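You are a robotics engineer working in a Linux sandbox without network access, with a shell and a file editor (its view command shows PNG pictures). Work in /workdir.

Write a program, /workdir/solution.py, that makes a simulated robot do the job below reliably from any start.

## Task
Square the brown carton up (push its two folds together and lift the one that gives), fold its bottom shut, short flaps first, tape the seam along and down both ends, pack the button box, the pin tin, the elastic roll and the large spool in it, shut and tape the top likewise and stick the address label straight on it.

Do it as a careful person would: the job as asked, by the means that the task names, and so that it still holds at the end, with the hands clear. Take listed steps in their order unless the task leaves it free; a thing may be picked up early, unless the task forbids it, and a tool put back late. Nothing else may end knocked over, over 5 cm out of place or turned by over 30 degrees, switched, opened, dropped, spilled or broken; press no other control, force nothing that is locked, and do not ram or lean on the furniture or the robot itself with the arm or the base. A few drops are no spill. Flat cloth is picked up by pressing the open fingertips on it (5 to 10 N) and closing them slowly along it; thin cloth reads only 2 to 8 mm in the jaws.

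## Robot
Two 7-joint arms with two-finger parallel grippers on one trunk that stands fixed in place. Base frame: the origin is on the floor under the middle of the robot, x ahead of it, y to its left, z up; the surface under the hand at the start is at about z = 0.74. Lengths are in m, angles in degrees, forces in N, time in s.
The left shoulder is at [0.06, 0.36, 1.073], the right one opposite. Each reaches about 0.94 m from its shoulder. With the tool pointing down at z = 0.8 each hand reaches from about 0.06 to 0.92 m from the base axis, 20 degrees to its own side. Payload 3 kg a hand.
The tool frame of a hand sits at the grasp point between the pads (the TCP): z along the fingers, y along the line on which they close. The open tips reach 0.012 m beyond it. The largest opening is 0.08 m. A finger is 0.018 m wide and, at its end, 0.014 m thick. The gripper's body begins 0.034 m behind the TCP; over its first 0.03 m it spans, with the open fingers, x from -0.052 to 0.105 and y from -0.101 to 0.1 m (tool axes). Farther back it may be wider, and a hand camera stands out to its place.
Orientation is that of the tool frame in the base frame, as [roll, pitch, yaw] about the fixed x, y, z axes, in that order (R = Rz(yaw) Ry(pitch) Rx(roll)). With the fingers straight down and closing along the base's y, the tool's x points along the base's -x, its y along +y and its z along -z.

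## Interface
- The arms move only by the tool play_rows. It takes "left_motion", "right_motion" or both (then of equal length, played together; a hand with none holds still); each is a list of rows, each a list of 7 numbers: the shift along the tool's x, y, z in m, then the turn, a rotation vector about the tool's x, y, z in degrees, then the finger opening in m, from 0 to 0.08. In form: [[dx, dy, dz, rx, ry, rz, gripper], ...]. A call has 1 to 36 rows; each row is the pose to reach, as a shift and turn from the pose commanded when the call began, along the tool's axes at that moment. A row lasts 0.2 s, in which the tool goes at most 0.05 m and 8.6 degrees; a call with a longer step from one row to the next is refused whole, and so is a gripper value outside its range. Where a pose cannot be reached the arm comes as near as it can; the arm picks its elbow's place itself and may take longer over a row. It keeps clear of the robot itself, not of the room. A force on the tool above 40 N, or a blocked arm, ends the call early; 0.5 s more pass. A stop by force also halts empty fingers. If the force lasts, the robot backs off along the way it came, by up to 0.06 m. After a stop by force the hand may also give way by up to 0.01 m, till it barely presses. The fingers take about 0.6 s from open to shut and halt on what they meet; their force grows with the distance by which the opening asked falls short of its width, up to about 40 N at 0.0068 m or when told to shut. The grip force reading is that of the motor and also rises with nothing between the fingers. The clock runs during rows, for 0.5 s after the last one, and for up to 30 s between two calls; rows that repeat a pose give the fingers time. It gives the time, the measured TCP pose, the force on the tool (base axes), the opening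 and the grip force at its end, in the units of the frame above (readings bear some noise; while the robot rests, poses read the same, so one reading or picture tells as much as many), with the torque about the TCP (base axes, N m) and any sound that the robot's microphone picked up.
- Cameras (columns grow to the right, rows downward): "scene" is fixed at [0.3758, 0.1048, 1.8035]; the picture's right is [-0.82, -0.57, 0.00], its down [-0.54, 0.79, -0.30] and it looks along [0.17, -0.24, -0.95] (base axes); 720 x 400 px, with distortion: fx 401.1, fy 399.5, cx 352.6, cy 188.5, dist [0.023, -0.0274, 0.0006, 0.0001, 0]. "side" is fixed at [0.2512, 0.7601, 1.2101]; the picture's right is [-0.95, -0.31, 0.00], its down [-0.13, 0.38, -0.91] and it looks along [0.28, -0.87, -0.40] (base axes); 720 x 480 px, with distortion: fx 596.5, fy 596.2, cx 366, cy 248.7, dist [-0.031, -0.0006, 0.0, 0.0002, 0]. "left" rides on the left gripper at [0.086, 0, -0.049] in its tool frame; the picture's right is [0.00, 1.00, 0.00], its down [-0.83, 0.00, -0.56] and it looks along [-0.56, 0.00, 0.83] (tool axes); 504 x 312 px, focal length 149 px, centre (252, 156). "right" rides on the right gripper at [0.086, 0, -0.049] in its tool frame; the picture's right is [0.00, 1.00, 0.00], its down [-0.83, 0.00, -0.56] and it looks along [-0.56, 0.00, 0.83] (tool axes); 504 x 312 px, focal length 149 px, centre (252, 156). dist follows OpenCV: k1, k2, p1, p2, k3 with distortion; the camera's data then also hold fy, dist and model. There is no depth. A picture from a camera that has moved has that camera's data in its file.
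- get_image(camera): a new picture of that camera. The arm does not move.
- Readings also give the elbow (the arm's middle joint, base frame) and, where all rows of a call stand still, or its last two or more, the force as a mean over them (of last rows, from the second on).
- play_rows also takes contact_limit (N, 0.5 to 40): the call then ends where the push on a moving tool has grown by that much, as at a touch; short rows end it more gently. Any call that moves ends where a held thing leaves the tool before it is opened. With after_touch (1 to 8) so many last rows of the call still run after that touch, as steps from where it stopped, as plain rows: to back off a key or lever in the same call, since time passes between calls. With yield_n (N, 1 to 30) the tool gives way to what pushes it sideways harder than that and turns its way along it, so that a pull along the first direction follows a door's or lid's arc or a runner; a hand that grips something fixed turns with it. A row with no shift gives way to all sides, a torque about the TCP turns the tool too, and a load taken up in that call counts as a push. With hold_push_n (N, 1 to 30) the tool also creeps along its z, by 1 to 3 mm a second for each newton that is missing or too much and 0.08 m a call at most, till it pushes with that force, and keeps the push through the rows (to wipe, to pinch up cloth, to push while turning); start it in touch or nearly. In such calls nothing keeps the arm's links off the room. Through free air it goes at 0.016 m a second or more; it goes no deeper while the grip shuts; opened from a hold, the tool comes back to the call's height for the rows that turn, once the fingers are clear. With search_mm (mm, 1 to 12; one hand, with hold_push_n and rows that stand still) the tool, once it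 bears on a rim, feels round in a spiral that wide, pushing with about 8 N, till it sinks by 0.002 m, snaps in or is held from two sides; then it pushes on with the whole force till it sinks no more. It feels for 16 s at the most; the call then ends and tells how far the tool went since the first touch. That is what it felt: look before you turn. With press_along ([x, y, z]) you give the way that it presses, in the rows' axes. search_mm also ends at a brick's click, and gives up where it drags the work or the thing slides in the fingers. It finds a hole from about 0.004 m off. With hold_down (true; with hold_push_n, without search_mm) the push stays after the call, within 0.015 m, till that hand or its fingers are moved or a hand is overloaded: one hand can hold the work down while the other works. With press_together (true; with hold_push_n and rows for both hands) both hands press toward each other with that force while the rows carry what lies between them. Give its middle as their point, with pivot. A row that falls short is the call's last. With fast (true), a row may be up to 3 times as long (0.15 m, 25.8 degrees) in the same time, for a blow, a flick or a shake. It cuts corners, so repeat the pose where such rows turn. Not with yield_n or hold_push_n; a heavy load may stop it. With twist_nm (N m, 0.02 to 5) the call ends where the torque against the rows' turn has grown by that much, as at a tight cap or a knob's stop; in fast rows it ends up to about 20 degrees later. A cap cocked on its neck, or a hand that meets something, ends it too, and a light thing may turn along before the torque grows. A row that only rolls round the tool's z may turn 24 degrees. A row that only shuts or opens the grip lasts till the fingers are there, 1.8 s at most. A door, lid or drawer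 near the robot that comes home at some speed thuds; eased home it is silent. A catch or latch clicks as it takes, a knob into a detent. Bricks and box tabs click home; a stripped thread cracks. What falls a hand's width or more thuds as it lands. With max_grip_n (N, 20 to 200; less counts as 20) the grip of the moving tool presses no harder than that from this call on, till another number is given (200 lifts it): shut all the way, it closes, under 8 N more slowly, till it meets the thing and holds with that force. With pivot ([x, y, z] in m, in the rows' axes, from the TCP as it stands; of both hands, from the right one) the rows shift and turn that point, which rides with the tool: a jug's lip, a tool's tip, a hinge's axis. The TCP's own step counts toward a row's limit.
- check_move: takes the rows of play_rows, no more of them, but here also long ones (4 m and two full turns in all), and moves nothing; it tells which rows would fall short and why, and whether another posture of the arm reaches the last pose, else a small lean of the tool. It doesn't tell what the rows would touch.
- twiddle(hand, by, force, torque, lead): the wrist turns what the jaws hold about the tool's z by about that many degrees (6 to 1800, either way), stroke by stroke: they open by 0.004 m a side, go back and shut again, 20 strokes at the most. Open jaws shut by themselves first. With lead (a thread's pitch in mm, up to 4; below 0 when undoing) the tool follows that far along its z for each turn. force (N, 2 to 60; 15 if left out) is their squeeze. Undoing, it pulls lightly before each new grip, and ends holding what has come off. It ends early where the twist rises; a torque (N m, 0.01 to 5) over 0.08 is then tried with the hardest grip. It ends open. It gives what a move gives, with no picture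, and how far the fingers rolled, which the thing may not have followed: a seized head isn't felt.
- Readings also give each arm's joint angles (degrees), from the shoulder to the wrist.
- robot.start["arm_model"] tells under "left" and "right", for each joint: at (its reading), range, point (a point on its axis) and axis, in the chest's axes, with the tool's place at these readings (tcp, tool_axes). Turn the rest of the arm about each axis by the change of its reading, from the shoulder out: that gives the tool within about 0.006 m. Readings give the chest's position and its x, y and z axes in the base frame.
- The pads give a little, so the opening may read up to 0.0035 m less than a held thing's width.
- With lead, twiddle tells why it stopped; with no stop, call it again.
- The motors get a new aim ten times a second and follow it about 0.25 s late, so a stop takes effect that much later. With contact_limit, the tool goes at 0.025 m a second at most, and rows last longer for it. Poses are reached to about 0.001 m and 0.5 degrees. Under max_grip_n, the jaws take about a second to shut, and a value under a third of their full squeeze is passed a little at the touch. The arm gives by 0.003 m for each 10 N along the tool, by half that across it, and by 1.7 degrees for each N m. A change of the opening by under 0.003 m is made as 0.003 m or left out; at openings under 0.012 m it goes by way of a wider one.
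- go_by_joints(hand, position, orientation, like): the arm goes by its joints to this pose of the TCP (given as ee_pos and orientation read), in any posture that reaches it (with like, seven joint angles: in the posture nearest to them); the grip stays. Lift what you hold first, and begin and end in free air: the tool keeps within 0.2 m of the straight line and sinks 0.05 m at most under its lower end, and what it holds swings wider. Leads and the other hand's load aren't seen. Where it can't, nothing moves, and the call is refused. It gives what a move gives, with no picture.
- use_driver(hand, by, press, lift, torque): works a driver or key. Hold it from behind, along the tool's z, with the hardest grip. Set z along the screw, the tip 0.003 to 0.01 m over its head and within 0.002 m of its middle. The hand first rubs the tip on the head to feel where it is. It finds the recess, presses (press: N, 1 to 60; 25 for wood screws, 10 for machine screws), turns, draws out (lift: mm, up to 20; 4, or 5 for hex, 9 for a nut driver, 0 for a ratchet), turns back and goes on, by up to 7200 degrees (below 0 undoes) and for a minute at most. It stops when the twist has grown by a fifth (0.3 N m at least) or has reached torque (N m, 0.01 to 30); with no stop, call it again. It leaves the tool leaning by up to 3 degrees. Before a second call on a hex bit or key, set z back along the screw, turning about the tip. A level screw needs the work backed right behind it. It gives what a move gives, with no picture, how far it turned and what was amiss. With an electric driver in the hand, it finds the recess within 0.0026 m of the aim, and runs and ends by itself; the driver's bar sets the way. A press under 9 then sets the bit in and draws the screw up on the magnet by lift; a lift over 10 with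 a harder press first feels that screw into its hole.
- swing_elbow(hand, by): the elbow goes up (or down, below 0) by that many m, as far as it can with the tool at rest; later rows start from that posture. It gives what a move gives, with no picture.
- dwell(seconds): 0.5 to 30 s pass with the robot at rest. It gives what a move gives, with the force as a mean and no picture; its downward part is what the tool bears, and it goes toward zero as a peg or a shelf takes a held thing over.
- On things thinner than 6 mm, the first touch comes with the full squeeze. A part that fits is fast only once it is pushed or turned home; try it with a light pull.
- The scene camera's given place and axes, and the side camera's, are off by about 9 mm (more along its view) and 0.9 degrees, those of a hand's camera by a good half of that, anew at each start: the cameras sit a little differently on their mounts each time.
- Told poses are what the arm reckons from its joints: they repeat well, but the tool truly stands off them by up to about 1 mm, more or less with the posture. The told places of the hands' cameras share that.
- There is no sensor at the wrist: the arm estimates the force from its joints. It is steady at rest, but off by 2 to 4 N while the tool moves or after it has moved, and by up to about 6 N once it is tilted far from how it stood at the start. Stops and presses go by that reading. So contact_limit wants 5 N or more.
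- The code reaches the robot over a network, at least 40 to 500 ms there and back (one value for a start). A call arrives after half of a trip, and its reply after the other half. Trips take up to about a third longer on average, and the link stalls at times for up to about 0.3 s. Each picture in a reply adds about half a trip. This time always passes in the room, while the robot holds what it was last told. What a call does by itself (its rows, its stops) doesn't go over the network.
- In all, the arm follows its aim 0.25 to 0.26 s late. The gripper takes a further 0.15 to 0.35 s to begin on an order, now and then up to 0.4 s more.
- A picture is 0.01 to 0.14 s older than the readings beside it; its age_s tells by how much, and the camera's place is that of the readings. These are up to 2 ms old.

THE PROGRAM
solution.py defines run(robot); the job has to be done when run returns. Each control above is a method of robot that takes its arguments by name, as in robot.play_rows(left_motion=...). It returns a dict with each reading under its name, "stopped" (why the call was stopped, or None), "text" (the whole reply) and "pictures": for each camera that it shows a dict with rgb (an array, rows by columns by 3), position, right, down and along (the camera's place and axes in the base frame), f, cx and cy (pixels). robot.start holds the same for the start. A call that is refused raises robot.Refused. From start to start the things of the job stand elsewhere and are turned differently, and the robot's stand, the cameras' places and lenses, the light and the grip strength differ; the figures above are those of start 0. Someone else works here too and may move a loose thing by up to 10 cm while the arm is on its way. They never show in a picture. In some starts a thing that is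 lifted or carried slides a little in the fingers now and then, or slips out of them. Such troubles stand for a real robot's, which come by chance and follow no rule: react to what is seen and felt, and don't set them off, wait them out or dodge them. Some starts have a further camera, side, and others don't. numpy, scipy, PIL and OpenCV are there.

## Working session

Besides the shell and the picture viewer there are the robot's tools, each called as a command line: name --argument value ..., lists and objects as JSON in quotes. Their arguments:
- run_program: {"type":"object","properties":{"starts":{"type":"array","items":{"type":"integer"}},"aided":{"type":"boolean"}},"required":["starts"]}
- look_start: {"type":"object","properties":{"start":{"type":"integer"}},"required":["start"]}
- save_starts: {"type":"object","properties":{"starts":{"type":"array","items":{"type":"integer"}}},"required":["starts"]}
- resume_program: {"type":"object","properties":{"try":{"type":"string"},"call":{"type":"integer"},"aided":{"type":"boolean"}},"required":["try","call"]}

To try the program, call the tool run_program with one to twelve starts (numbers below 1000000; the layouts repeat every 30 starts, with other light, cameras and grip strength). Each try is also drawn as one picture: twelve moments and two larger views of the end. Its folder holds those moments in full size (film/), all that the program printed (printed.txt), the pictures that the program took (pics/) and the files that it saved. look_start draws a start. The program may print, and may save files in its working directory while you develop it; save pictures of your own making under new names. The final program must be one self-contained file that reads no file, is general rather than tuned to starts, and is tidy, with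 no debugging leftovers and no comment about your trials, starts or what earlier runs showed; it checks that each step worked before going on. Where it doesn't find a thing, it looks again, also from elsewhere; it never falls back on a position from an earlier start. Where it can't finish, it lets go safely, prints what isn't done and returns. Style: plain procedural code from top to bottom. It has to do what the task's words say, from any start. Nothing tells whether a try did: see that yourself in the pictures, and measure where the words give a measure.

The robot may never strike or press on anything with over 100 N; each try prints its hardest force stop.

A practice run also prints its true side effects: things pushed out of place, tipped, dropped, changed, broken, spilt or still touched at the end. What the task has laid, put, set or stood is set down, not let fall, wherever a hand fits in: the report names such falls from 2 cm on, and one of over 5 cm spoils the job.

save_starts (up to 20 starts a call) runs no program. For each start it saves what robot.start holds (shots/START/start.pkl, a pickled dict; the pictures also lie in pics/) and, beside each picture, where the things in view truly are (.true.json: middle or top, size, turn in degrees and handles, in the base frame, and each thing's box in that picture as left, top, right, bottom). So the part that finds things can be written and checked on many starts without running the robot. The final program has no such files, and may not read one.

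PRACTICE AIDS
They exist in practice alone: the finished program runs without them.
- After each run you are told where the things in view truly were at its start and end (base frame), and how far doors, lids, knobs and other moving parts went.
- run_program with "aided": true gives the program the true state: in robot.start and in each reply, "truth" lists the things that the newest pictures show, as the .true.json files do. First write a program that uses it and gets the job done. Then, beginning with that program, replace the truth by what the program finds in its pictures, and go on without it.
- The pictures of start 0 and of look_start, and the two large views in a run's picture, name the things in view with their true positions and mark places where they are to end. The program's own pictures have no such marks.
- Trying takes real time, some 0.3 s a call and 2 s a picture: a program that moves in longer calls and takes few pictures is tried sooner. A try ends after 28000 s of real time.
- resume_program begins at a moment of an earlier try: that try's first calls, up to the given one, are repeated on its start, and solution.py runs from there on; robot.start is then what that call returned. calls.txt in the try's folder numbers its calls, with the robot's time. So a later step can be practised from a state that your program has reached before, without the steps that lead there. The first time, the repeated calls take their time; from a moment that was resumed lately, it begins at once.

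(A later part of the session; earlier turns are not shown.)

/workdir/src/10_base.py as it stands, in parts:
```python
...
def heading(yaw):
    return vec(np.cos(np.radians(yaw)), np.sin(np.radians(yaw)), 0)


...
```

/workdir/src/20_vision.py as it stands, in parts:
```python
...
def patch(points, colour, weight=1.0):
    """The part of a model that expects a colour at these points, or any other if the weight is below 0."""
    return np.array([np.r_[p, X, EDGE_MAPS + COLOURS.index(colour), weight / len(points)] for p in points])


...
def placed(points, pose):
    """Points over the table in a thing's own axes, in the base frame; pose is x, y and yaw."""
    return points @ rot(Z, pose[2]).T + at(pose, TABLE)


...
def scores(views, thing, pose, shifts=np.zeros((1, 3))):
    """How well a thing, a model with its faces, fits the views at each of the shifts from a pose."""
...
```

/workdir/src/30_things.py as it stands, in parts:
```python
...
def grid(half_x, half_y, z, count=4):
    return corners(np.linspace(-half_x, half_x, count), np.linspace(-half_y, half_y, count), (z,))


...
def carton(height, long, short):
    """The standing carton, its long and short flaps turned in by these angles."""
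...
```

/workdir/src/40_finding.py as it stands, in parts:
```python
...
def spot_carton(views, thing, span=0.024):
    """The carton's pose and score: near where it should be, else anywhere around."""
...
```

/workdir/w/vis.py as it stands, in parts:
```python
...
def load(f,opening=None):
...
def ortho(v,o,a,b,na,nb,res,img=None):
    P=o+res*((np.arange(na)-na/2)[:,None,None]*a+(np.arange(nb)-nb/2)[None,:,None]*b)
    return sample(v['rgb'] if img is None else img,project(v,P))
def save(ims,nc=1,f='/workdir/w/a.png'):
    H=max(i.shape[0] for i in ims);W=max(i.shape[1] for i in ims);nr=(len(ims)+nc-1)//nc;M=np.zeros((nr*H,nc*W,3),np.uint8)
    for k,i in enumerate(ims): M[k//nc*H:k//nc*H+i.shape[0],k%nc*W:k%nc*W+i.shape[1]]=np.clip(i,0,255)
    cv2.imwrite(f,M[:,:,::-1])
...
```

```bash
cd /workdir; cat src/50_carton.py src/60_tape.py
```

```text
# ---------------------------------------------------------------- the carton's shape

def drag_flat():
    """Slides the flat carton to its place, square to the robot, under the open right fingertips."""
    def grip_yaw():
        yaw = np.clip(0, -40 - min(turn(), 0), 120 - max(turn(), 0))
        return yaw + wrap(S["flat carton"][2] - yaw, 90)

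    def turn():
        """The hand turns a little further than the carton, which lags behind."""
        wanted = -wrap(S["flat carton"][2] - 20, 180) - 20
        return wanted + np.clip(0.2 * wanted, -3.5, 3.5)

    S["flat carton"] = S["carton"]
    close_in("right", "flat carton", lambda rise: (at(S["flat carton"], TABLE + rise), down(grip_yaw())),
             (0.16, 0.035), "left")
    middle, goal, start_yaw = S["flat carton"], S["flat spot"], grip_yaw()
    go("right", at(middle, TABLE + 0.035), down(start_yaw), step=0.02)
    touch("right", -0.022 * Z)
    low = place_of("right")[2] - 0.004
    go("right", at(middle, low), step=0.002, hold=1)
    move(right=[(at(middle + (goal - middle) * min(1, 1.6 * s), low), down(start_yaw + turn() * s))
                for s in np.linspace(0, 1, 9)[1:]], step=0.015, turn=4, hold=1)
    shift("right", 0.03 * Z, step=0.01)
    S["carton"] = goal


def square_up(opened):
    """Pushes the two folds together, lifts the right one and bends the tube over so that it stays square."""
    x, fold = S["carton"][0], S["carton"][1] + 0.102 + 0.069 * np.cos(np.radians(opened))
    room = float(np.clip(fold - (S["left limit"] - 0.155), 0, 0.12))

    def stop(y, lean, z):
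        R = rot(X, -lean) @ down(-90)
        tip = vec(x, y, TABLE + z + 0.0012 + 0.018 * np.sin(np.radians(lean)))
        return tip - R @ vec(-0.009, 0, TIP), R, 0.0

    def lifter(y, a, more=0.0, press=1.0):
        wall = rot(X, -a) @ -Y
        corner = vec(x, y - 0.202, TABLE + CARD) + 0.14 * wall
        squeeze = np.interp(a, (0, 5, 10, 17, 30, 45, 78, 100),
                            (0.012, 0.025 + more, 0.026 + more, 0.0205, 0.006, 0.003, 0.002, 0))
        load = np.interp(a, (55, 75, 105, 130), (0, 0.0045, 0.005, 0.002))
        R = rot(X, -np.interp(a, (32, 72), (8, 45))) @ down(90)
        contact = vec(-0.009, 0, TIP - np.interp(a, (0, 10, 45), (0.002, 0.0055, 0.012)))
        return corner + press * (squeeze * Y - load * wall) - R @ contact, R, 0.0

    def both_at(a, more=0.0, gap=0.0):
        y = fold - room * np.interp(a, (max(opened, 36), max(opened, 36) + 16), (0, 1))
        lean, z = np.interp(a, (50, 64, 78), (0, 27, 29)), np.interp(a, (24, 34, 64, 78), (0, 0.003, 0.003, 0.007))
        return {"left": stop(y + 0.45 * gap, lean, z), "right": lifter(y - gap, a, more)}

    clear = both_at(opened, gap=0.026)
    both([{hand: (p + rise * Z, R, 0.0) for hand, (p, R, _) in clear.items()} for rise in (0.2, 0.03)])
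    for more in (0.0, 0.003, 0.005, None):
        both([clear], step=0.008)
        if more is None:
            raise Trouble("the carton's folds do not give")
        both([both_at(opened)], step=0.004, hold=1)
        if opened:
            break
        if not both([both_at(a, more) for a in np.arange(1, 31, 1.5)], hold=2, may_stop=True):
            if force("left")[1] - force("right")[1] < 32:
                break
            both([both_at(a) for a in (25, 20, 15, 10, 5, 0)])
    both([both_at(a) for a in np.arange(opened or 32, 85, 2)], step=0.009, turn=4, hold=1)
    fold -= room
    move(left=[stop(fold + 0.02, 29, 0.02), stop(fold + 0.05, 27, 0.12), stop(fold + 0.16, 0, 0.3)], step=0.03)
    move(right=[lifter(fold, a) for a in range(86, 135, 3)], hold=12, may_stop=True)
    move(right=[lifter(fold, a, press=-0.5) for a in range(126, 81, -4)]
         + [(lifter(fold, 82)[0] + vec(0, -0.02, 0.05), None)])
    S["carton"] = vec(x, fold - 0.11, 0)


def wall_hold(middle, yaw, reach, roll, offset):
    """Both hands' fingertips on two opposite walls, which face left and right of the heading yaw."""
    across = heading(yaw + 90)
    up = rot(across, roll) @ Z
    poses = {}
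    for hand in HANDS:
        outward = SIDE[hand] * across
        R = frame(-outward * np.cos(np.radians(14)) - up * np.sin(np.radians(14)), up)
        poses[hand] = (middle + offset + outward * reach - R @ vec(0.009, 0, TIP), R, 0.03)
    return poses


def tip_over(half_width, grip, roll, heights):
    """Lifts the carton between both hands and turns it a quarter forwards.

    grip is where the fingertips lie, ahead of and above the walls' middle; heights are those of
    that middle over the table before, during and after the turn.
    """
    def pose(p, height, heading_now, angle, gap):
        offset = rot(Z, heading_now) @ rot(Y, angle) @ vec(grip[0], 0, grip[1])
        return wall_hold(at(p, TABLE + height), heading_now, half_width + gap, roll + angle, offset)

    middle, yaw, goal, goal_yaw = S["carton"], S["carton"][2], S["spot"], 0
    before, during, after = heights
    squeeze = -0.005
    above = pose(middle, before + 0.17, yaw, 0, 0.05)
    both([{hand: (above[hand][0], rot(X, -SIDE[hand] * 50) @ down(0), 0.03) for hand in HANDS}]
         * bool(turn_of("left")[2, 2] < -0.8) + [above, pose(middle, before + 0.03, yaw, 0, 0.025)])
    both([pose(middle, before, yaw, 0, 0.012)], step=0.02)
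    both([pose(middle, before, yaw, 0, squeeze)], step=0.004, hold=1)
    S["lifted"] = True
    both([pose(middle, before + 0.01, yaw, 0, squeeze)], step=0.005)
    both([pose(middle, during, yaw, 0, squeeze)]
         + [pose(middle + (goal - middle) * s, during, yaw + (goal_yaw - yaw) * s, 90 * s, squeeze)
            for s in np.linspace(0, 1, 16)[1:]]
         + [pose(goal, after + 0.008, goal_yaw, 90, squeeze)], step=0.02)
    both([pose(goal, after - 0.001, goal_yaw, 90, squeeze)], step=0.003, hold=1)
    S["lifted"] = False
    both([pose(goal, after - 0.001, goal_yaw, 90, 0.012)], step=0.004)
    both([pose(goal, after + 0.02, goal_yaw, 90, 0.025), pose(goal, after + 0.14, goal_yaw, 90, 0.05)], may_stop=True)
    S["carton"] = goal


def on_flap(hinge, outward, angle, radius, R, gap=0.0, opening=0.0):
    """The leading fingertip on the outer face of a flap that is turned in by angle, radius from its hinge."""
    s, c = np.sin(np.radians(angle)), np.cos(np.radians(angle))
    along, normal = Z * c - outward * s, outward * c + Z * s
    corners = fingertips(R, opening)
    leading = corners.mean(0) - np.sign(R[:, 1] @ outward) * opening / 2 * R[:, 1]
    return (hinge + along * (radius - leading @ along)
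            + normal * (CARD / 2 + gap - (corners @ normal).min()), R, opening)


def fold_short_flaps(height):
    """Folds in the two short flaps, on the left and the right, together, so that the carton stays put."""
    middle, yaw, hinge_height = S["carton"], S["carton"][2] - 90, TABLE + height - 0.004

    def pose(angle, gap=0.0, rise=0.0):
        poses = {}
        for hand in HANDS:
            outward = SIDE[hand] * heading(yaw + 90)
            R = rot(heading(yaw), -SIDE[hand] * 48) @ down(yaw)
            poses[hand] = on_flap(at(middle, hinge_height + rise) + outward * HALF_LONG, outward, angle, 0.045, R, gap)
        return poses

    both([pose(0, 0.04, 0.09), pose(0, 0.02)])
    both([pose(a) for a in np.linspace(0, 105, 16)], step=0.007, hold=5)
    both([pose(a) for a in np.linspace(105, 40, 7)] + [pose(30, 0.02, 0.03), pose(0, 0.04, 0.09)], step=0.02)


def holding_pose(height, along, across, direction, slope, rise):
    """The left fingertips, spread, on the carton's top; direction and slope tell how the hand points."""
    R = aim(S["carton"][2] + direction, slope)
    p = placed(vec(along, across, height + CARD / 2 + rise), S["carton"])
    return p - lowest_point(R, 0.06), R, 0.06


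def shut_long_flaps(height):
    """Folds in both long flaps and leaves the left hand astride the seam, holding them down."""
    middle, yaw, hinge_height = S["carton"], S["carton"][2], TABLE + height

    def pose(hand, angle, gap=0.0, rise=0.0):
        outward = SIDE[hand] * heading(yaw + 90)
        R = rot(heading(yaw), -SIDE[hand] * 55) @ down(yaw - SIDE[hand] * 90)
        hinge = at(middle, hinge_height + rise) + outward * HALF_SHORT + 0.025 * heading(yaw)
        return on_flap(hinge, outward, angle, 0.055, R, gap)

    def poses(*values):
        return {hand: pose(hand, *values) for hand in HANDS}

    def sweep(angle, gap=0.0, rise=0.0):
        hinge = at(middle, hinge_height + rise) + HALF_SHORT * heading(yaw + 90) - 0.066 * heading(yaw)
        return on_flap(hinge, heading(yaw + 90), angle, 0.05, aim(yaw - 47, 40), gap, 0.06)

    both([poses(0, 0.05, 0.09), poses(0, 0.03)])
    both([poses(a) for a in np.linspace(0, 96, 16)], step=0.007, hold=10)
    move(left=[pose("left", a) for a in (80, 60, 40, 20)] + [pose("left", 0, 0.05, 0.1)], step=0.02)
    reach("left", *sweep(0, 0.04, 0.1)[:2], (41, 34, -2, 111, 126, 19, -2))
    move(left=[sweep(10, 0.02, 0.02), sweep(20, 0.005)])
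    move(left=[sweep(a) for a in range(25, 90, 8)]
         + [holding_pose(height, -0.062, v, -47, 40, h) for v, h in ((0.03, 0.002), (0, 0.002), (0, -0.01))],
         step=0.007, hold=1)
    move(right=[pose("right", 90, 0.02), pose("right", 0, 0.05, 0.1)], step=0.02)


def crease_short_flaps(height):
    """Bends each short flap far in, between the right fingers astride its wall, so that it stays down."""
    middle, yaw, hinge_height = S["carton"], S["carton"][2] - 90, TABLE + height - 0.004
    across, R = heading(yaw + 90), down(yaw)
    for side in (1, -1):
        wall = middle + side * HALF_LONG * across - 0.036 * heading(yaw)
        astride, low = wall - side * 0.011 * across, hinge_height - 0.014
        go("right", at(astride, hinge_height + 0.065), R, 0.042)
        go("right", at(astride, low + 0.016), step=0.012)
        go("right", at(astride, low), step=0.005, hold=1)
        for inward, opening in ((0.013, 0.03), (0.007, 0.018)):
            go("right", at(wall - side * inward * across, low), opening=opening, hold=3, may_stop=True)
        wait(1.5)
        go("right", at(astride, low), opening=0.042, hold=3)
        go("right", at(astride, hinge_height + 0.065), step=0.02)


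def swing_round(height, goal):
    """Turns and slides the standing carton by a long flap."""
    def pose(share, rise):
        now = S["carton"] + (goal - S["carton"]) * share
        return placed(vec(0, HALF_SHORT, height + FLAP - 0.014 + rise), now), down(now[2])

    go("right", *pose(0, 0.06), 0.05)
    go("right", *pose(0, 0), step=0.02)
    go("right", opening=0.0, hold=4)
    if not 0.001 < width("right") < 0.008:
        raise Trouble("the long flap is not between the fingers")
    move(right=[pose(s, 0.001) for s in np.linspace(0, 1, 16)] + [pose(1, 0)], step=0.012, hold=2)
    go("right", opening=0.04, hold=3)
    go("right", *pose(1, 0.06))
    S["carton"] = goal
# ---------------------------------------------------------------- taping

GUN_GRIP = vec(-0.038, -0.0172, 0.029)    # on its handle, from its middle, the roller lying ahead
ROLLER = vec(-0.181, -0.034, 0)           # in the tool's axes
ROLLER_RADIUS = 0.011


def gun_rest_pose(rise, place=None):
    place = S["tape gun"] if place is None else place
    return placed(GUN_GRIP + rise * Z, place), down(place[2])


def gun_carry_pose():
    return at(S["tape spot"] + vec(-0.08, -0.2, 0), 1.08), rot(X, 90) @ down(0)


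def take_gun():
    for _ in range(3):
        close_in("right", "tape gun", gun_rest_pose, (0.16, 0.07))
        go("right", *gun_rest_pose(0.045), 0.05, step=0.02)
        if not go("right", *gun_rest_pose(0), step=0.015, hold=1, may_stop=True):
            go("right", opening=0.0, hold=5)
            if 0.018 < width("right") < 0.026:
                S["picked"]["right"] = gun_rest_pose(0, S.setdefault("gun's place", S["tape gun"]))
                go("right", *gun_rest_pose(0.02), step=0.005)
                go("right", *gun_rest_pose(0.1), step=0.02)
                return
            go("right", opening=0.05, hold=4)
        shift("right", 0.1 * Z)
    raise Trouble("the tape gun's handle does not come between the fingers")


def seam_is_taped(views, height):
    band = patch(grid(HALF_LONG - 0.008, 0.008, height + CARD / 2, 8), "orange")
    return scores(views, (band, []), S["carton"])[0] > 0.3


def tape_seam(height):
    """Lays one strip up the far wall, along the seam and down the near wall, while the left hand holds."""
    middle, yaw, top = S["carton"], S["carton"][2], TABLE + height + CARD / 2
    along, across = heading(yaw), heading(yaw + 90)
    end = HALF_LONG + CARD / 2

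    def gun(s, rise, swing):
        """The roller s beyond the carton's middle and rise over its top, the gun swung away by swing."""
        R = rot(across, -swing) @ frame(across, Z)
        return at(middle, top + rise) + s * along - R @ ROLLER, R

    def corner(side, angle, swing, radius):
        s, c = np.sin(np.radians(angle)), np.cos(np.radians(angle))
        return gun(side * (end - 0.003 + (radius + 0.003) * s), -0.003 + (radius + 0.003) * c, swing)

    def holder(*values):
        return holding_pose(height, *values)

    def roll_on_wall(side, rises, swing, gap, push):
        """Rolls over an end wall, closing in wherever the push on it is too light. Returns the last gap."""
        free = force("right") @ along
        for rise in rises:
            go("right", *gun(side * (end + gap), rise, swing), step=0.004, hold=1)
            while side * (force("right") @ along - free) < push and gap > -0.008:
                gap -= 0.0015
                go("right", *gun(side * (end + gap), rise, swing), hold=1)
        return gap

    on_seam, beside_seam = (-0.062, 0, -47, 40), (0.0, 0.055, -90, 35)
    go("right", *gun_carry_pose(), step=0.02)
    move(right=[gun(0.1, 0.13, 30), gun(end + 0.04, 0.06, -12), gun(end + 0.025, -0.048, -22)], step=0.03)
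    gap = roll_on_wall(1, (-0.048, -0.03, -0.008), -30, 0.004, 4.5)
    move(right=[corner(1, a, -a / 3, np.interp(a, (0, 90), (0.008, gap + 0.003))) for a in (72, 54, 36, 18, 0)],
         step=0.004, turn=4, hold=1)
    go("right", *gun(0.015, 0.008, 12), step=0.008, hold=1)

    move(left=[holder(*on_seam, 0.03), holder(-0.062, 0.1, -60, 40, 0.05), holder(0, 0.1, -90, 35, 0.04),
               holder(*beside_seam, 0.01)], step=0.02)
    go("left", *holder(*beside_seam, -0.013), step=0.005, hold=1)

    go("right", *gun(0.003 - end, 0.008, 55), step=0.008, hold=1)
    move(right=[corner(-1, a, 55 + a / 3, 0.014) for a in (30, 60, 90)] + [gun(-end - 0.014, -0.011, 85)],
         step=0.005, turn=4, hold=1)
    gap = roll_on_wall(-1, (-0.011, -0.024, -0.037, -0.049), 82, 0.007, 4.5)
    S["heard"] = ""
    for swing in (42, 37, 32, 27, 22, 17):
        go("right", *gun(-end - gap - 0.002, -0.049, swing), step=0.012, turn=4, hold=1)
        if "snap" in S["heard"]:
            break
    else:
        raise Trouble("the tape does not cut")
    S["taped"].add(height)
    move(right=[gun(-end - 0.04, -0.049, swing), gun(-end - 0.05, 0.08, swing)], step=0.015)
    move(left=[holder(*beside_seam, 0.03), holder(0, 0.15, -90, 45, 0.15)], step=0.02)
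    go("right", *gun_carry_pose(), step=0.02)
```

```bash
cd /workdir; cat src/70_pack.py src/80_label.py src/90_run.py; cat w/full.py w/dev.py w/vis.py w/sub.py
```

```text
# ---------------------------------------------------------------- packing

RIM = TABLE + UPRIGHT

# Each item's width in the jaws, its height, how far off its middle it is gripped, and the grip's pose in the carton.
PACKING = {"button box": (0.048, 0.024, 0.021, vec(0.04, 0.012, 0)),
           "pin tin": (0.044, 0.02, 0.018, vec(-0.044, 0.014, -180)),
           "elastic roll": (0.054, 0.024, 0, vec(-0.001, -0.021, -45)),
           "large spool": (0.04, 0.056, 0, vec(-0.001, 0.029, -45))}


def spread_long_flaps():
    """Bends both long flaps far out and down, so that they stay level and a hand can come down to the rim."""
    middle, yaw = S["carton"], S["carton"][2]

    def pose(angle, gap=0.0, rise=0.0):
        poses = {}
        for hand in HANDS:
            outward = SIDE[hand] * heading(yaw + 90)
            R = rot(heading(yaw), -SIDE[hand] * 15) @ down(yaw - SIDE[hand] * 90)
            poses[hand] = on_flap(at(middle, RIM + rise) + outward * HALF_SHORT, -outward, angle, 0.052, R, gap)
        return poses

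    both([pose(0, -0.05, 0.12), pose(0, 0.012, 0.04)])
    both([pose(0, 0.012)], step=0.015)
    both([pose(a) for a in np.linspace(0, 156, 24)], step=0.008, hold=15)
    both([pose(a) for a in np.linspace(156, 80, 10)] + [pose(80, 0.02, 0.1)], step=0.02)


def raise_long_flap(side):
    """Stands a level long flap up again, turning it about its hinge between the right fingers."""
    hinge, yaw = placed(vec(0.03, side * HALF_SHORT, UPRIGHT), S["carton"]), S["carton"][2]

    def way(angle):
        return rot(heading(yaw), side * angle) @ Z

    def pose(angle, lean, depth):
        """The flap's edge on the outer finger, depth from its tip; angle and lean count inwards from the upright."""
        gap = 0.025 * np.tan(np.radians(lean - angle))
        p = hinge + FLAP * way(angle) + (TIP - depth) * way(lean) + gap / 2 * way(lean + 90)
        return p, rot(heading(yaw), side * lean) @ down(yaw)

    move(right=[(at(pose(-87, -32, -0.1)[0], 1.0), None, 0.066), pose(-87, -32, -0.1), pose(-87, -32, -0.015)])
    go("right", *pose(-87, -32, 0.026), step=0.012)
    go("right", opening=0.039, hold=2)
    move(right=[pose(-32 - np.degrees(np.arctan((g - CARD) / 0.025)), -32, 0.023) + (g,)
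                for g in np.linspace(0.033, 0.013, 6)], step=0.003)
    go("right", *pose(-32, -32, 0.021), 0.0, step=0.004, hold=3)
    if not 0.001 < width("right") < 0.008:
        raise Trouble("the long flap is not between the fingers")
    move(right=[pose(a, a, 0.021) for a in range(-22, 29, 10)], turn=5, hold=20)
    move(right=[pose(a, a, 0.021) for a in (15, 0, -12)])
    go("right", opening=0.04, hold=2)
    go("right", *pose(-12, -12, -0.08))


def clearance(p, R, opening, points):
    """How far the fingers, the body and the camera of a hand stay from these points."""
    q = (points - p) @ R
    q[:, 1] = abs(q[:, 1])
    parts = (((0, opening / 2 + 0.01, -0.012), (0.01, 0.01, 0.024)), ((-0.012, 0, -0.066), (0.04, 0.1, 0.03)),
             ((0.07, 0, -0.066), (0.04, 0.022, 0.03)))
    return min((abs(q - middle) - half).max(1).min() for middle, half in parts)


def item_grip(hand, name, rise):
    """The hand rise over its grip on an item, turned and leant so that it clears everything around."""
    size, height, offset, _ = PACKING[name]
    around = [placed(grid(0.07, 0.06, LABEL_HEIGHT, 15) + 0.014 * X, S["label"]),
              placed(grid(HALF_LONG, HALF_SHORT + FLAP, UPRIGHT, 21), S["carton"])]
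    for other in ITEMS[ITEMS.index(name) + 1:]:
        model = THINGS[other][0]
        around.append(placed(model[model[:, 7] > 0, :3], S[other]))
    first = wrap(SIDE[hand] * S[name][2] + 45, 180) - 45
    yaws = [yaw for yaw in (first, first - 180) if yaw < 80] if offset else (-45, -90, 0, -135, 45)
    grips = [(at(S[name] - offset * heading(yaw), TABLE + BOARD - sunk(name) + height + 0.002),
              rot(heading(yaw), lean) @ down(yaw)) for lean in (0, 8, -8) for yaw in SIDE[hand] * np.array(yaws)]
    p, R = max(grips, key=lambda grip: min(0.001, clearance(*grip, size + 0.02, np.vstack(around))))
    return p + rise * Z, R


def take_item(hand, name):
    size = PACKING[name][0]
    for _ in range(3):
        close_in(hand, name, lambda rise: item_grip(hand, name, rise), (0.135, 0.045))
        go(hand, *item_grip(hand, name, 0.03), size + 0.02, step=0.012)
        if not go(hand, *item_grip(hand, name, 0), step=0.006, hold=1, contact_limit=8, may_stop=True):
            go(hand, opening=0.0, hold=6, max_grip_n=20)
            if abs(width(hand) - size) < 0.007:
                S["picked"][hand] = S["pose"][hand]
                shift(hand, 0.02 * Z, step=0.006)
                return
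            go(hand, opening=size + 0.02, hold=4)
        shift(hand, 0.1 * Z)
    raise Trouble(f"the {name} does not come between the fingers")


def let_into_carton(hand, name):
    """Carries the held item over the carton and lets it in, as low as the hand can go."""
    size, height, _, goal = PACKING[name]
    goal, carry = goal * (1, SIDE[hand], SIDE[hand]), RIM + 0.04 + height

    def over_carton(share, z, aside=0.0):
        return at(placed(at(goal * share, 0), S["carton"]) + aside * Y, z), down(S["carton"][2] + goal[2])

    move(**{hand: [(at(place_of(hand), carry), None), over_carton(0.7, carry, 0.2), over_carton(0.7, carry)]},
         step=0.025)
    move(**{hand: [over_carton(0.7, RIM + 0.015), over_carton(1, RIM - 0.01)]}, step=0.012)
    shift(hand, -0.03 * Z, step=0.003, contact_limit=7, may_stop=True)
    if place_of(hand)[2] - height > TABLE + 0.056:
        raise Trouble(f"the {name} does not go low enough into the carton")
    del S["picked"][hand]
    go(hand, opening=size + 0.006, hold=4, max_grip_n=200)
    move(**{hand: [over_carton(0.7, RIM + 0.015), over_carton(0.7, RIM + 0.055), over_carton(0.7, RIM + 0.11, 0.2)]},
         step=0.025)


def pack(hand, name):
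    for _ in range(3):
        try:
            take_item(hand, name)
            let_into_carton(hand, name)
            return
        except Lost:
            S["picked"].pop(hand, None)
            S[name] = at(place_of(hand), S[name][2])
            look_around(hand, name)
            if (abs(relative(at(S[name], 0), S["carton"])[:2]) < (HALF_LONG, HALF_SHORT)).all():
                return
    raise Trouble(f"the {name} keeps slipping")
# ---------------------------------------------------------------- labelling

LABEL_END = 0.038                # the part of the label that is turned up in the grip
LABEL_POSTURE = (35, 35, 0, 110, -100, 36, 40)


def label_hold(bend, yaw):
    """The left fingers over and under the label's end, which is turned up at the point bend."""
    R = aim(yaw, 38) @ rot(Z, -90)
    return bend - (TIP + 0.021) * R[:, 2], R


def take_label():
    """Pinches the end that stands over the feeder's edge and peels the label off."""
    def viewpoint(rise):
        return placed(vec(-0.06, 0, rise), S["label"]), aim(S["label"][2], 72)

    close_in("left", "label", viewpoint, (0.21, 0.15))
    shift("left", 0.05 * Z)
    yaw, along = S["label"][2], heading(S["label"][2])
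    bend = placed(vec(LABEL_END - LABEL_LONG / 2, 0, LABEL_HEIGHT), S["label"])
    reach("left", *label_hold(bend - 0.08 * along + 0.1 * Z, yaw), LABEL_POSTURE)
    go("left", *label_hold(bend - 0.04 * along, yaw), 0.058)
    go("left", *label_hold(bend, yaw), step=0.008, hold=1)
    go("left", opening=0.0, hold=5)
    far = bend + (LABEL_LONG - LABEL_END) * along
    move(left=[label_hold(far - rot(heading(yaw + 90), a) @ (far - bend), yaw) for a in (10, 20, 30, 40)]
         + [label_hold(bend + 0.025 * along + 0.08 * Z, yaw)], step=0.007)
    shift("left", 0.08 * Z, step=0.02)


def lay_label():
    """Lays the label on lengthwise, far end first, holds that end down, lets go and presses it on all over."""
    middle, yaw, top = S["carton"], S["carton"][2], RIM + 0.0005
    along, across = heading(yaw), heading(yaw + 90)
    far = at(middle, top) + LABEL_LONG / 2 * along

    def hold(angle, rise=0.0):
        return label_hold(far + rise * Z - rot(across, angle) @ along * (LABEL_LONG - LABEL_END - 0.001), yaw)

    def presser(s, height, opening=0.0, lean=0):
        R = rot(across, lean) @ down(yaw + 180)
        return at(middle, top + height) + s * along - lowest_point(R, opening), R, opening

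    move(left=[hold(52, 0.05), hold(52, 0.01)], step=0.025)
    move(left=[hold(a) for a in (52, 42, 32, 22, 12, 4)], step=0.006, hold=1)
    reach("right", *presser(0.07, 0.1, 0.0, 15)[:2])
    go("right", *presser(0.04, 0.012, 0.02, 15), step=0.025)
    go("right", *presser(0.04, -0.003, 0.02, 15), step=0.004, hold=1)
    go("left", opening=0.012, hold=4)
    shift("left", -0.025 * along, step=0.004)
    shift("left", -0.04 * along + 0.08 * Z, step=0.02)
    rest("left")
    go("right", *presser(0.04, 0.015, 0.02, 15), step=0.01)
    for opening in (0.0, 0.042):
        move(right=[presser(s, height, opening) for s in np.linspace(0.046, -0.046, 5)
                    for height in (0.018, 0.004, -0.003, -0.003, -0.003, 0.018)], step=0.025)
    go("right", *presser(0, 0.12, 0.042))


def label_is_straight(views):
    label = slab(LABEL_LONG / 2, LABEL_SHORT / 2, UPRIGHT + CARD / 2, "white", 0.005), []
    pose, score = fit(views, label, S["carton"], 0.03, 15)
    return score > GOOD and abs(pose[2] - S["carton"][2]) < 6
# ---------------------------------------------------------------- the job

def find_things():
    survey()
    plan_places()


def open_carton():
    rest("left")
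    for _ in range(4):
        drag_flat()
        see_carton(THINGS["flat carton"])
        off = S["carton"] - S["flat spot"]
        if np.hypot(*off[:2]) < 0.02 and abs(off[2]) < 3.5:
            break
    else:
        raise Trouble("the flat carton does not slide to its place")
    opened = 0
    for _ in range(3):
        square_up(opened)
        opened = see_tube()
        if opened > 70:
            return
    raise Trouble("the carton does not stay square")


def turn_bottom_up():
    tip_over(HALF_LONG + CARD / 2, (-0.02, 0.042), -25, (0.0735, 0.155, 0.1205))
    S["carton"] = at(S["carton"], 90)
    see_carton(carton(BOTTOM_UP, 0, 0))


def swing_to(height, short, goal):
    for _ in range(3):
        swing_round(height, goal)
        see_carton(carton(height, 0, short))
        off = S["carton"] - goal
        if np.hypot(*off[:2]) < 0.012 and abs(off[2]) < 6:
            return
    raise Trouble("the carton does not slide to its place")


def fold_shut(height, taping_x):
    fold_short_flaps(height)
    see_carton(carton(height, 0, 50))
    for _ in range(3):
        crease_short_flaps(height)
        views = see_carton(carton(height, 0, 85))
        if flap_angles(views, height, 0, 85, X).min() >= 78:
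            break
    else:
        raise Trouble("the short flaps do not stay down")
    swing_to(height, 85, at(S["tape spot"], (taping_x - S["tape spot"][0]) / 0.0036 - 1))
    shut_long_flaps(height)
    rest("right")
    pose, score = fit([look(hand) for hand in HANDS], carton(height, 90, 90), S["carton"], 0.014, 7)
    if score < GOOD - 0.1:
        raise Trouble("the long flaps are not shut")
    S["carton"] = pose


def tape_shut(height):
    for _ in range(3):
        try:
            take_gun()
            if height not in S["taped"]:
                tape_seam(height)
            put_back("right")
            break
        except Lost:
            S["picked"].pop("right", None)
            look_around("right", "tape gun")
    else:
        raise Trouble("the tape gun keeps slipping")
    S["tape gun"] = S.pop("gun's place")
    if not seam_is_taped(see_carton(carton(height, 90, 90)), height):
        raise Trouble("no tape is to be seen on the seam")


def turn_upright():
    tip_over(HALF_SHORT + CARD / 2, (-0.02, 0.02), -25, (0.1205, 0.172, 0.104))
    tip_over(HALF_SHORT + CARD / 2, (-0.03, 0.02), -80, (0.104, 0.132, 0.0535))
    see_carton(carton(UPRIGHT, 0, 0))


def pack_all():
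    farthest = PACKING["button box"][3]
    if not within_reach("left", S["carton"] + farthest) and within_reach("left", S["pack spot"] + farthest):
        swing_to(UPRIGHT, 0, S["pack spot"])
    spread_long_flaps()
    see_carton(carton(UPRIGHT, -87, 0))
    hand = "left" if within_reach("left", S["carton"] + farthest - 0.005 * X) else "right"
    if hand == "right":
        go("left", ASIDE)
    for name in ITEMS:
        pack(hand, name)
    see_carton(carton(UPRIGHT, -87, 0))


def stand_flaps_up():
    go("left", ASIDE)
    for side in (-1, 1):
        raise_long_flap(side)
    see_carton(carton(UPRIGHT, 0, 0))
    swing_to(UPRIGHT, 0, at(S["spot"], 90))


def stick_label():
    take_label()
    lay_label()
    if not label_is_straight(see_carton(carton(UPRIGHT, 90, 90))):
        raise Trouble("the label is not to be seen lying straight on the carton")


def let_go():
    """Sets down what the hands hold, opens them and lifts them clear."""
    if S["lifted"]:
        move(**{hand: (place_of(hand) - 0.15 * Z, None) for hand in HANDS}, step=0.004, contact_limit=8, may_stop=True)
        move(**{hand: (place_of(hand) + 0.04 * SIDE[hand] * Y, None) for hand in HANDS}, step=0.005, may_stop=True)
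    for hand in HANDS:
        if hand not in S["picked"]:
            go(hand, opening=max(width(hand), 0.03), hold=3, may_stop=True)
        go(hand, at(place_of(hand), max(place_of(hand)[2], 1.03)), step=0.02, may_stop=True)
    for hand in list(S["picked"]):
        go(hand, at(S["picked"][hand][0], 1.0), S["picked"][hand][1], step=0.02)
        put_back(hand)


STEPS = (("finding the things", find_things),
         ("squaring the carton up", open_carton),
         ("turning it bottom up", turn_bottom_up),
         ("folding its bottom shut", lambda: fold_shut(BOTTOM_UP, 0.605)),
         ("taping its bottom", lambda: tape_shut(BOTTOM_UP)),
         ("turning it upright", turn_upright),
         ("packing", pack_all),
         ("standing its flaps up", stand_flaps_up),
         ("folding its top shut", lambda: fold_shut(UPRIGHT, 0.583)),
         ("taping its top", lambda: tape_shut(UPRIGHT)),
         ("labelling", stick_label))


def run(robot):
    begin(robot)
    for done, (_, step) in enumerate(STEPS):
        try:
            step()
        except (Trouble, robot.Refused) as trouble:
            print(f"Stopped: {trouble}. Not done: {', '.join(name for name, _ in STEPS[done:])}.")
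            try:
                let_go()
            except (Trouble, robot.Refused) as trouble:
                print(f"The hands could not be cleared: {trouble}.")
            return
"""dev wrapper: runs the steps with logging, checkpoints and vision errors against the truth"""
from head import *
import head,traceback,time,os
TN={'tape gun':'red tape gun','label':'address label','board':'notions board'}
def thing_truth(T,n):
    if n=='flat carton':
        t=T.get('brown carton')
        return t and vec(*(np.array(t['centre'])+0.07*heading(t['yaw']))[:2],t['yaw']+90)
    t=T.get(TN.get(n,n))
    return t and vec(*t['centre'][:2],t['yaw']+90*(n=='label'))
def carton_truth(T,near):
    t=T.get('brown carton')
    if not t: return None
    c=np.array(t['centre'])
    if c[2]<0.75:
        w=[x['now'] for n,x in T.items() if n.endswith('wall') and 'now' in x];a=min(min(x,180-x) for x in w) if w else 0
        return vec(*(c+0.072*np.cos(np.radians(a))*heading(t['yaw']))[:2],near[2]+wrap(t['yaw']+90-near[2],180))
    d=heading(t['yaw']+90);return vec(*(c+d*0.072*np.sign((at(near,0)-at(c,0))@d))[:2],near[2]+wrap(t['yaw']-near[2],180))
def err(p,t):
    if t is None: return '?'
    d=p-t;return '%.1f,%.1f,%.1f°'%(d[0]*1e3,d[1]*1e3,wrap(d[2],180))
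def hook(fix):
    f0=m.fit;a0=m.flap_angles
    def fit(views,thing,pose,span,turn):
        p,s=f0(views,thing,pose,span,turn);n=[k for k,v in m.THINGS.items() if v[0].shape==thing[0].shape and np.allclose(v[0][:,:2],thing[0][:,:2])]
        caller=sys._getframe(1).f_code.co_name
        T=head.spy.truth;t=thing_truth(T,n[0]) if n else carton_truth(T,p)
        dev.log(f'   FIT {n[0] if n else "carton"} {caller} {np.round(p,3)} s={s:.2f} err={err(p,t)}',dev.tline(head.spy))
        if fix and t is not None and not n and caller!='find':
            d=p-t;d[2]=wrap(d[2],180)
            if s<m.GOOD-0.1 or np.hypot(*d[:2])>0.009 or abs(d[2])>5: print('FIXED',head.spy.n,round(s,2),err(p,t));return p-d,1
        return p,s
    def flap_angles(*a):
        r=a0(*a);dev.log('   FLAPS',r);return r
    m.fit=fit;m.flap_angles=flap_angles
def go_on(robot,cp=None,first=0,last=99,fix=True):
    spy=setup(robot,cp);hook(fix)
    for i,(name,step) in enumerate(m.STEPS):
        if not first<=i<=last: continue
        try: step()
        except (m.Trouble,robot.Refused) as e:
            print('TROUBLE in',name,'call',spy.n,':',str(e)[:200],[f'{f.name}:{f.lineno}' for f in traceback.extract_tb(e.__traceback__)][1:4]);shot('trouble',*HANDS);break
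        if i==0: dev.log('   SURVEY edge %.3f '%S['edge'],' | '.join(n+' '+err(S[n],thing_truth(spy.truth,n)) for n in m.THINGS),{k:S[k] for k in('flat spot','spot','tape spot')})
        pickle_cp(spy,i+1)
    print('cps',cps,'t=%.0f'%S['reply']['time'])
cps={}
def pickle_cp(spy,i):
    import pickle
    pickle.dump({k:v for k,v in S.items() if k!='robot'}|{'_truth':spy.truth,'_n':spy.n},open(f'cp_{i}.pkl','wb'));cps[i]=spy.n;dev.log('=== checkpoint',i,spy.n)
"""dev harness: builds the program from src/, logs, saves pictures and state"""
import glob,os,pickle,sys,types,time,numpy as np,cv2
np.set_printoptions(precision=4,suppress=True,linewidth=220)
def source(): return '\n\n'.join(open(f).read().rstrip('\n')+'\n' for f in sorted(glob.glob('/workdir/src/*.py')))
def build(src=None):
    m=types.ModuleType('m');exec(compile(src or source(),'main','exec'),m.__dict__);return m
def log(*a):
    with open('log.txt','a') as f: print(*a,file=f)
class Spy:
    def __init__(s,robot,m,verbose=True):
        s.last={};s.r=robot;s.m=m;s.start=robot.start;s.Refused=robot.Refused;s.n=0;s.truth={};s.tag='';s.verbose=verbose;s.k=0;s.note(robot.start)
    def note(s,r):
        s.now={t['name']:t for t in r.get('truth',[])};s.truth.update(s.now)
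    def __getattr__(s,name):
        f=getattr(s.r,name)
        def g(**kw):
            r=f(**kw);s.n+=1;s.note(r)
            fr=sys._getframe(1);names=[]
            while fr and len(names)<6:
                if fr.f_code.co_filename in('main',) or fr.f_code.co_filename.endswith('solution.py'): names.append((fr.f_code.co_name,fr.f_lineno))
                fr=fr.f_back
            names=[n for n in names if n[0] not in('move','go','shift','both','touch','wait','look','g','<listcomp>')]
            where='%s:%d'%names[0] if names else ''
            if name=='get_image':
                c=kw['camera'];p=dict(r['pictures'][c]);s.k+=1;fn='p%03d_%s_%s'%(s.n,c[0],s.tag or names[0][0])
                cv2.imwrite(fn+'.png',p.pop('rgb')[:,:,::-1]);pickle.dump(dict(pic=p,truth=dict(s.truth),now=list(s.now),hand=c,fix=s.m.S.get('fix'),opening=s.m.S['opening'].get(c),width=s.m.S['reply'].get(c+'_width'),tool=s.m.measured(c) if c in('left','right') else None,mount=s.m.S.get('mount'),state={k:v for k,v in s.m.S.items() if k not in('robot','reply','pose','opening','heard')},keys=list(r)),open(fn+'.pkl','wb'))
            elif 'time' in r and s.verbose:
                hs=[h for h in('left','right') if h+'_motion' in kw or kw.get('hand')==h]
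                o=f"#{s.n} t={r['time']:.0f} {where} "
                for h in hs: o+=f"{h[0].upper()}{np.round(r[h+'_ee_pos'],3)} F{np.round(r[h+'_force']).astype(int)} w{r[h+'_width']*1000:.1f} j{np.round(r[h+'_joint angles']).astype(int)} e{r[h+'_elbow'][2]:.2f} "
                ex=[l for l in r['text'].split('\n') if not l.startswith(('stops so far','time','left_','right_','chest','left joints','right joints'))]
                o=' '.join(o.split())
                log(o,('!! '+' | '.join(ex)[:300]) if ex else '',tline(s))
            return r
        return g
def show(spy,tag=''): print(tag,tline(spy))
def tline(spy):
    o=[]
    for n,t in spy.now.items():
        if n=='brown carton': o.insert(0,f"C{t['centre']} {t['yaw']:.0f}/{t['tilt']}")
        elif n in('button box','pin tin','elastic roll','large spool','red tape gun','address label'):
            key=(tuple(t['centre']),t['yaw'],t['tilt']);old=spy.last.get(n)
            if old and (np.abs(np.array(old[0])-key[0]).max()>0.0015 or abs(old[2]-key[2])>3): o.append(f"~{n.split()[-1]}{t['centre']}/{t['yaw']:.0f}/{t['tilt']}")
            spy.last[n]=key
        elif 'now' in t and abs(t['now'])>1.5: o.append({'wall':'W','bottom':'B','top':'T'}[n.split()[3]]+n.split()[2][0]+f"={t['now']:.0f}")
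    return ' '.join(o[:1]+sorted(o[1:])).replace(', ',',')
def checkpoint(spy,name):
    S=spy.m.S;t=S['reply']['time']
    pickle.dump({k:v for k,v in S.items() if k not in('robot',)}|{'_truth':spy.truth,'_n':spy.n},open(f'cp_{name}.pkl','wb'))
    print(f'=== checkpoint {name} at call {spy.n} t={t:.1f}')
def restore(spy,path):
    d=pickle.load(open(path,'rb'));T=d.pop('_truth');T.update(spy.now);spy.truth=T;spy.n=d.pop('_n');spy.m.S.update(d);spy.m.S['robot']=spy
    if 'left_ee_pos' in spy.start:
        e=max(np.linalg.norm(np.array(spy.start[h+'_ee_pos'])-d['reply'][h+'_ee_pos']) for h in('left','right'))
        if e>0.003: raise SystemExit(f'checkpoint mismatch {e}')
def loadpic(f):
    f=f[:-4] if f[-4]=='.' else f
    d=pickle.load(open(f+'.pkl','rb'));p=d['pic'];p['rgb']=np.ascontiguousarray(cv2.imread(f+'.png')[:,:,::-1]);return d
import sys,glob,pickle;sys.path.insert(0,'/workdir/w')
from head import *
import data
S['mount']={h:np.zeros(6) for h in HANDS}
MO=vec(0.086,0,-0.049)
def tool_of(p):
    A=np.array([p[k] for k in('right','down','along')]).T
    c,s=0.8271,0.5620
    M=np.array([[0,1,0],[-c,0,-s],[-s,0,c]]).T
    R=A@M.T;return np.array(p['position'])-R@MO,R
WOOD={};S['wood']={}
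def load(f,opening=None):
    f=glob.glob(f)[0] if '*' in f else f
    d=dev.loadpic(f);o=opening if opening is not None else d.get('opening') or 0.08
    if d.get('mount'): S['mount']=d['mount']
    S.update(d.get('state',{}));run=f.rsplit('/',1)[0]
    if not d.get('state',{}).get('wood',{}).get(d['hand']) is not None:
        if run not in WOOD:
            S['wood']=WOOD[run]={}
            for g in sorted(glob.glob(run+'/p*.pkl'))[:2]: e=dev.loadpic(g);make_view(e['hand'],e['pic'],0.08)
        S['wood']=WOOD[run]
    v=make_view(d['hand'],d['pic'],d.get('width') or o);v['truth']=d['truth'];v['now']=d['now'];v['name']=f;return v
def startview(k,h):
    s,T=data.start(k);v=make_view(h,s['pictures'][h],0.08);v['truth']=T;return v
def ortho(v,o,a,b,na,nb,res,img=None):
    P=o+res*((np.arange(na)-na/2)[:,None,None]*a+(np.arange(nb)-nb/2)[None,:,None]*b)
    return sample(v['rgb'] if img is None else img,project(v,P))
def save(ims,nc=1,f='/workdir/w/a.png'):
    H=max(i.shape[0] for i in ims);W=max(i.shape[1] for i in ims);nr=(len(ims)+nc-1)//nc;M=np.zeros((nr*H,nc*W,3),np.uint8)
    for k,i in enumerate(ims): M[k//nc*H:k//nc*H+i.shape[0],k%nc*W:k%nc*W+i.shape[1]]=np.clip(i,0,255)
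    cv2.imwrite(f,M[:,:,::-1])
def classes(v):
    col=np.array([[150,90,40],[220,220,120],[255,0,0],[255,140,0],[0,80,255],[255,255,0],[255,255,255],[40,40,40]],float)
    c=v['maps'][EDGE_MAPS:];o=col[c.argmax(0)];o[c.max(0)<0]=(110,130,130);return o*(0.5+0.5*v['free'][...,None])

def draw(v,thing,pose,z=3,crop=True,pad=18,gamma=0.8):
    rows,_=in_sight(v,thing[0],pose,thing[1]);uv=project(v,rows[:,:3]);u0,v0,u1,v1=0,0,504,312
    if crop: u0,v0=np.clip(uv.min(0)-pad,0,(480,290)).astype(int);u1,v1=np.clip(uv.max(0)+pad,20,(504,312)).astype(int)
    im=cv2.resize(v['rgb'][v0:v1,u0:u1],None,fx=z,fy=z,interpolation=cv2.INTER_CUBIC);im=(255*(im.clip(0,255)/255)**gamma).astype(np.uint8).copy()
    for (a,b),r in zip((uv-(u0,v0)+0.5)*z,rows): cv2.circle(im,(int(a),int(b)),1,(0,255,0) if r[6]<0 else (0,255,255) if r[7]>0 else (255,0,255),-1 if z>2 else 0)
    return im
def tp(t): return vec(*t['centre'][:2],t.get('yaw',0))
def sub(f,pairs):
    s=open('/workdir/src/'+f).read()
    for a,b in pairs:
        if isinstance(a,tuple):
            i=s.index(a[0]);j=s.index(a[1],i) if a[1] else len(s);s=s[:i]+b+s[j:]
        else:
            assert s.count(a)==1,(f,a,s.count(a));s=s.replace(a,b)
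    open('/workdir/src/'+f,'w').write(s)
```

```bash
cd /workdir; cat w/head.py; for k in 0 20 21 1 28; do ls runs/084_start$k | grep -E "see_carton.*png" | tail -4 | tr '\n' ' '; echo; done; cat w/data.py; ls runs/084_start0 | head -30 | tr '\n' ' '
```

```text
import sys;sys.path.insert(0,'/workdir/w')
import dev,aid
m=dev.build();globals().update({k:v for k,v in m.__dict__.items() if k[:2]!='__'})
def setup(robot,cp=None):
    global spy
    spy=dev.Spy(robot,m)
    if cp: dev.restore(spy,'/workdir/runs/'+cp)
    else: begin(spy)
    return spy
def shot(tag,*hs):
    spy.tag=tag
    o=[spy.get_image(camera=h)['pictures'][h] for h in hs];spy.tag='';return o
def W(): 
    w=[t['now'] for n,t in spy.now.items() if n.endswith('wall') and 'now' in t];return min(min(x,180-x) for x in w) if w else None
def adopt(robot,cp,n,openings):
    """resume between checkpoints"""
    global spy
    import pickle
    spy=dev.Spy(robot,m);d=pickle.load(open('/workdir/runs/'+cp,'rb'));T=d.pop('_truth');T.update(spy.now);spy.truth=T;spy.n=n;S.update(d);begin(spy);S['opening']=dict(zip(HANDS,openings));return spy
p096_l_see_carton.png p097_r_see_carton.png p149_l_see_carton.png p150_r_see_carton.png 
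p096_l_see_carton.png p097_r_see_carton.png p150_l_see_carton.png p151_r_see_carton.png 
p096_l_see_carton.png p097_r_see_carton.png p151_l_see_carton.png p152_r_see_carton.png 
p323_l_see_carton.png p324_r_see_carton.png p374_l_see_carton.png p375_r_see_carton.png 
p314_l_see_carton.png p315_r_see_carton.png p367_l_see_carton.png p368_r_see_carton.png 
import json,pickle,glob,numpy as np,cv2,sys
sys.path.insert(0,'/workdir/w');import dev
def start(k):
    s=pickle.load(open(f'/workdir/shots/{k}/start.pkl','rb'));T={}
    for f in glob.glob(f'/workdir/shots/{k}/pics/*.true.json'):
        for t in json.load(open(f))['things']: T[t['name']]=t
    return s,T
calls.txt cp_1.pkl cp_2.pkl cp_3.pkl cp_4.pkl film film.png log.txt p002_l_look_from.pkl p002_l_look_from.png p003_r_look_from.pkl p003_r_look_from.png p005_l_look_from.pkl p005_l_look_from.png p006_r_look_from.pkl p006_r_look_from.png p008_l_look_from.pkl p008_l_look_from.png p009_r_look_from.pkl p009_r_look_from.png p011_l_look_from.pkl p011_l_look_from.png p012_r_look_from.pkl p012_r_look_from.png p014_l_look_from.pkl p014_l_look_from.png p015_r_look_from.pkl p015_r_look_from.png p020_l_still_there.pkl p020_l_still_there.png 
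```

```bash
cd /workdir; cat > w/t1.py <<'E'
from vis import *
ims=[]
for k,ns,h in ((0,(149,150),BOTTOM_UP),(20,(150,151),BOTTOM_UP),(21,(151,152),BOTTOM_UP),(1,(374,375),UPRIGHT),(28,(367,368),UPRIGHT)):
    vs=[load(f'/workdir/runs/084_start{k}/p{n}_*.pkl') for n in ns]
    pose,sc=spot_carton(vs,carton(h,90,90));S['carton']=pose
    band = patch(grid(HALF_LONG - 0.008, 0.008, h + CARD / 2, 8), "orange")
    print(k,pose,round(sc,2),scores(vs,(band,[]),pose)[0].round(2))
    for v in vs:
        o=placed(vec(0,0,h+0.002),pose);a,b=heading(pose[2]+90),heading(pose[2])
        ims.append(ortho(v,o,a,b,200,280,0.001))
        t=ortho(v,o,a,b,200,280,0.001,v['tone'])
        print('   tape',np.median(t[92:108,60:220].reshape(-1,3),0).round(2),'card',np.median(t[45:65,60:220].reshape(-1,3),0).round(2),np.median(t[135:155,60:220].reshape(-1,3),0).round(2))
save(ims,4)
E
cd w; python t1.py
```

```text
0 [ 0.5818 -0.2009  4.5484] 0.49 0.09
   tape [-0.26  0.28  0.6 ] card [-0.09  0.06  0.06] [-0.06  0.06  0.06]
   tape [-0.21  0.29  0.64] card [-0.04  0.06  0.06] [-0.01  0.06  0.06]
20 [ 0.5348 -0.2038 15.9789] 0.49 0.12
   tape [-0.22  0.29  0.66] card [-0.05  0.07  0.08] [-0.02  0.07  0.08]
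   tape [-0.24  0.29  0.64] card [-0.07  0.07  0.07] [-0.03  0.06  0.07]
21 [ 0.5863 -0.2674  4.4112] 0.5 0.14
   tape [-0.27  0.27  0.66] card [-0.11  0.07  0.08] [-0.09  0.07  0.08]
   tape [-0.2   0.28  0.69] card [-0.02  0.07  0.08] [-0.01  0.07  0.07]
1 [ 0.6226 -0.2009 -5.5663] 0.51 0.07
   tape [-0.29  0.27  0.57] card [-0.12  0.06  0.07] [-0.11  0.06  0.07]
   tape [-0.31  0.29  0.67] card [-0.11  0.07  0.08] [-0.1   0.07  0.07]
28 [ 0.5343 -0.2088 16.3543] 0.49 0.87
   tape [-0.31  0.28  0.69] card [-0.13  0.07  0.08] [-0.1   0.07  0.07]
   tape [-0.27  0.27  0.65] card [-0.11  0.07  0.08] [-0.08  0.07  0.07]
```

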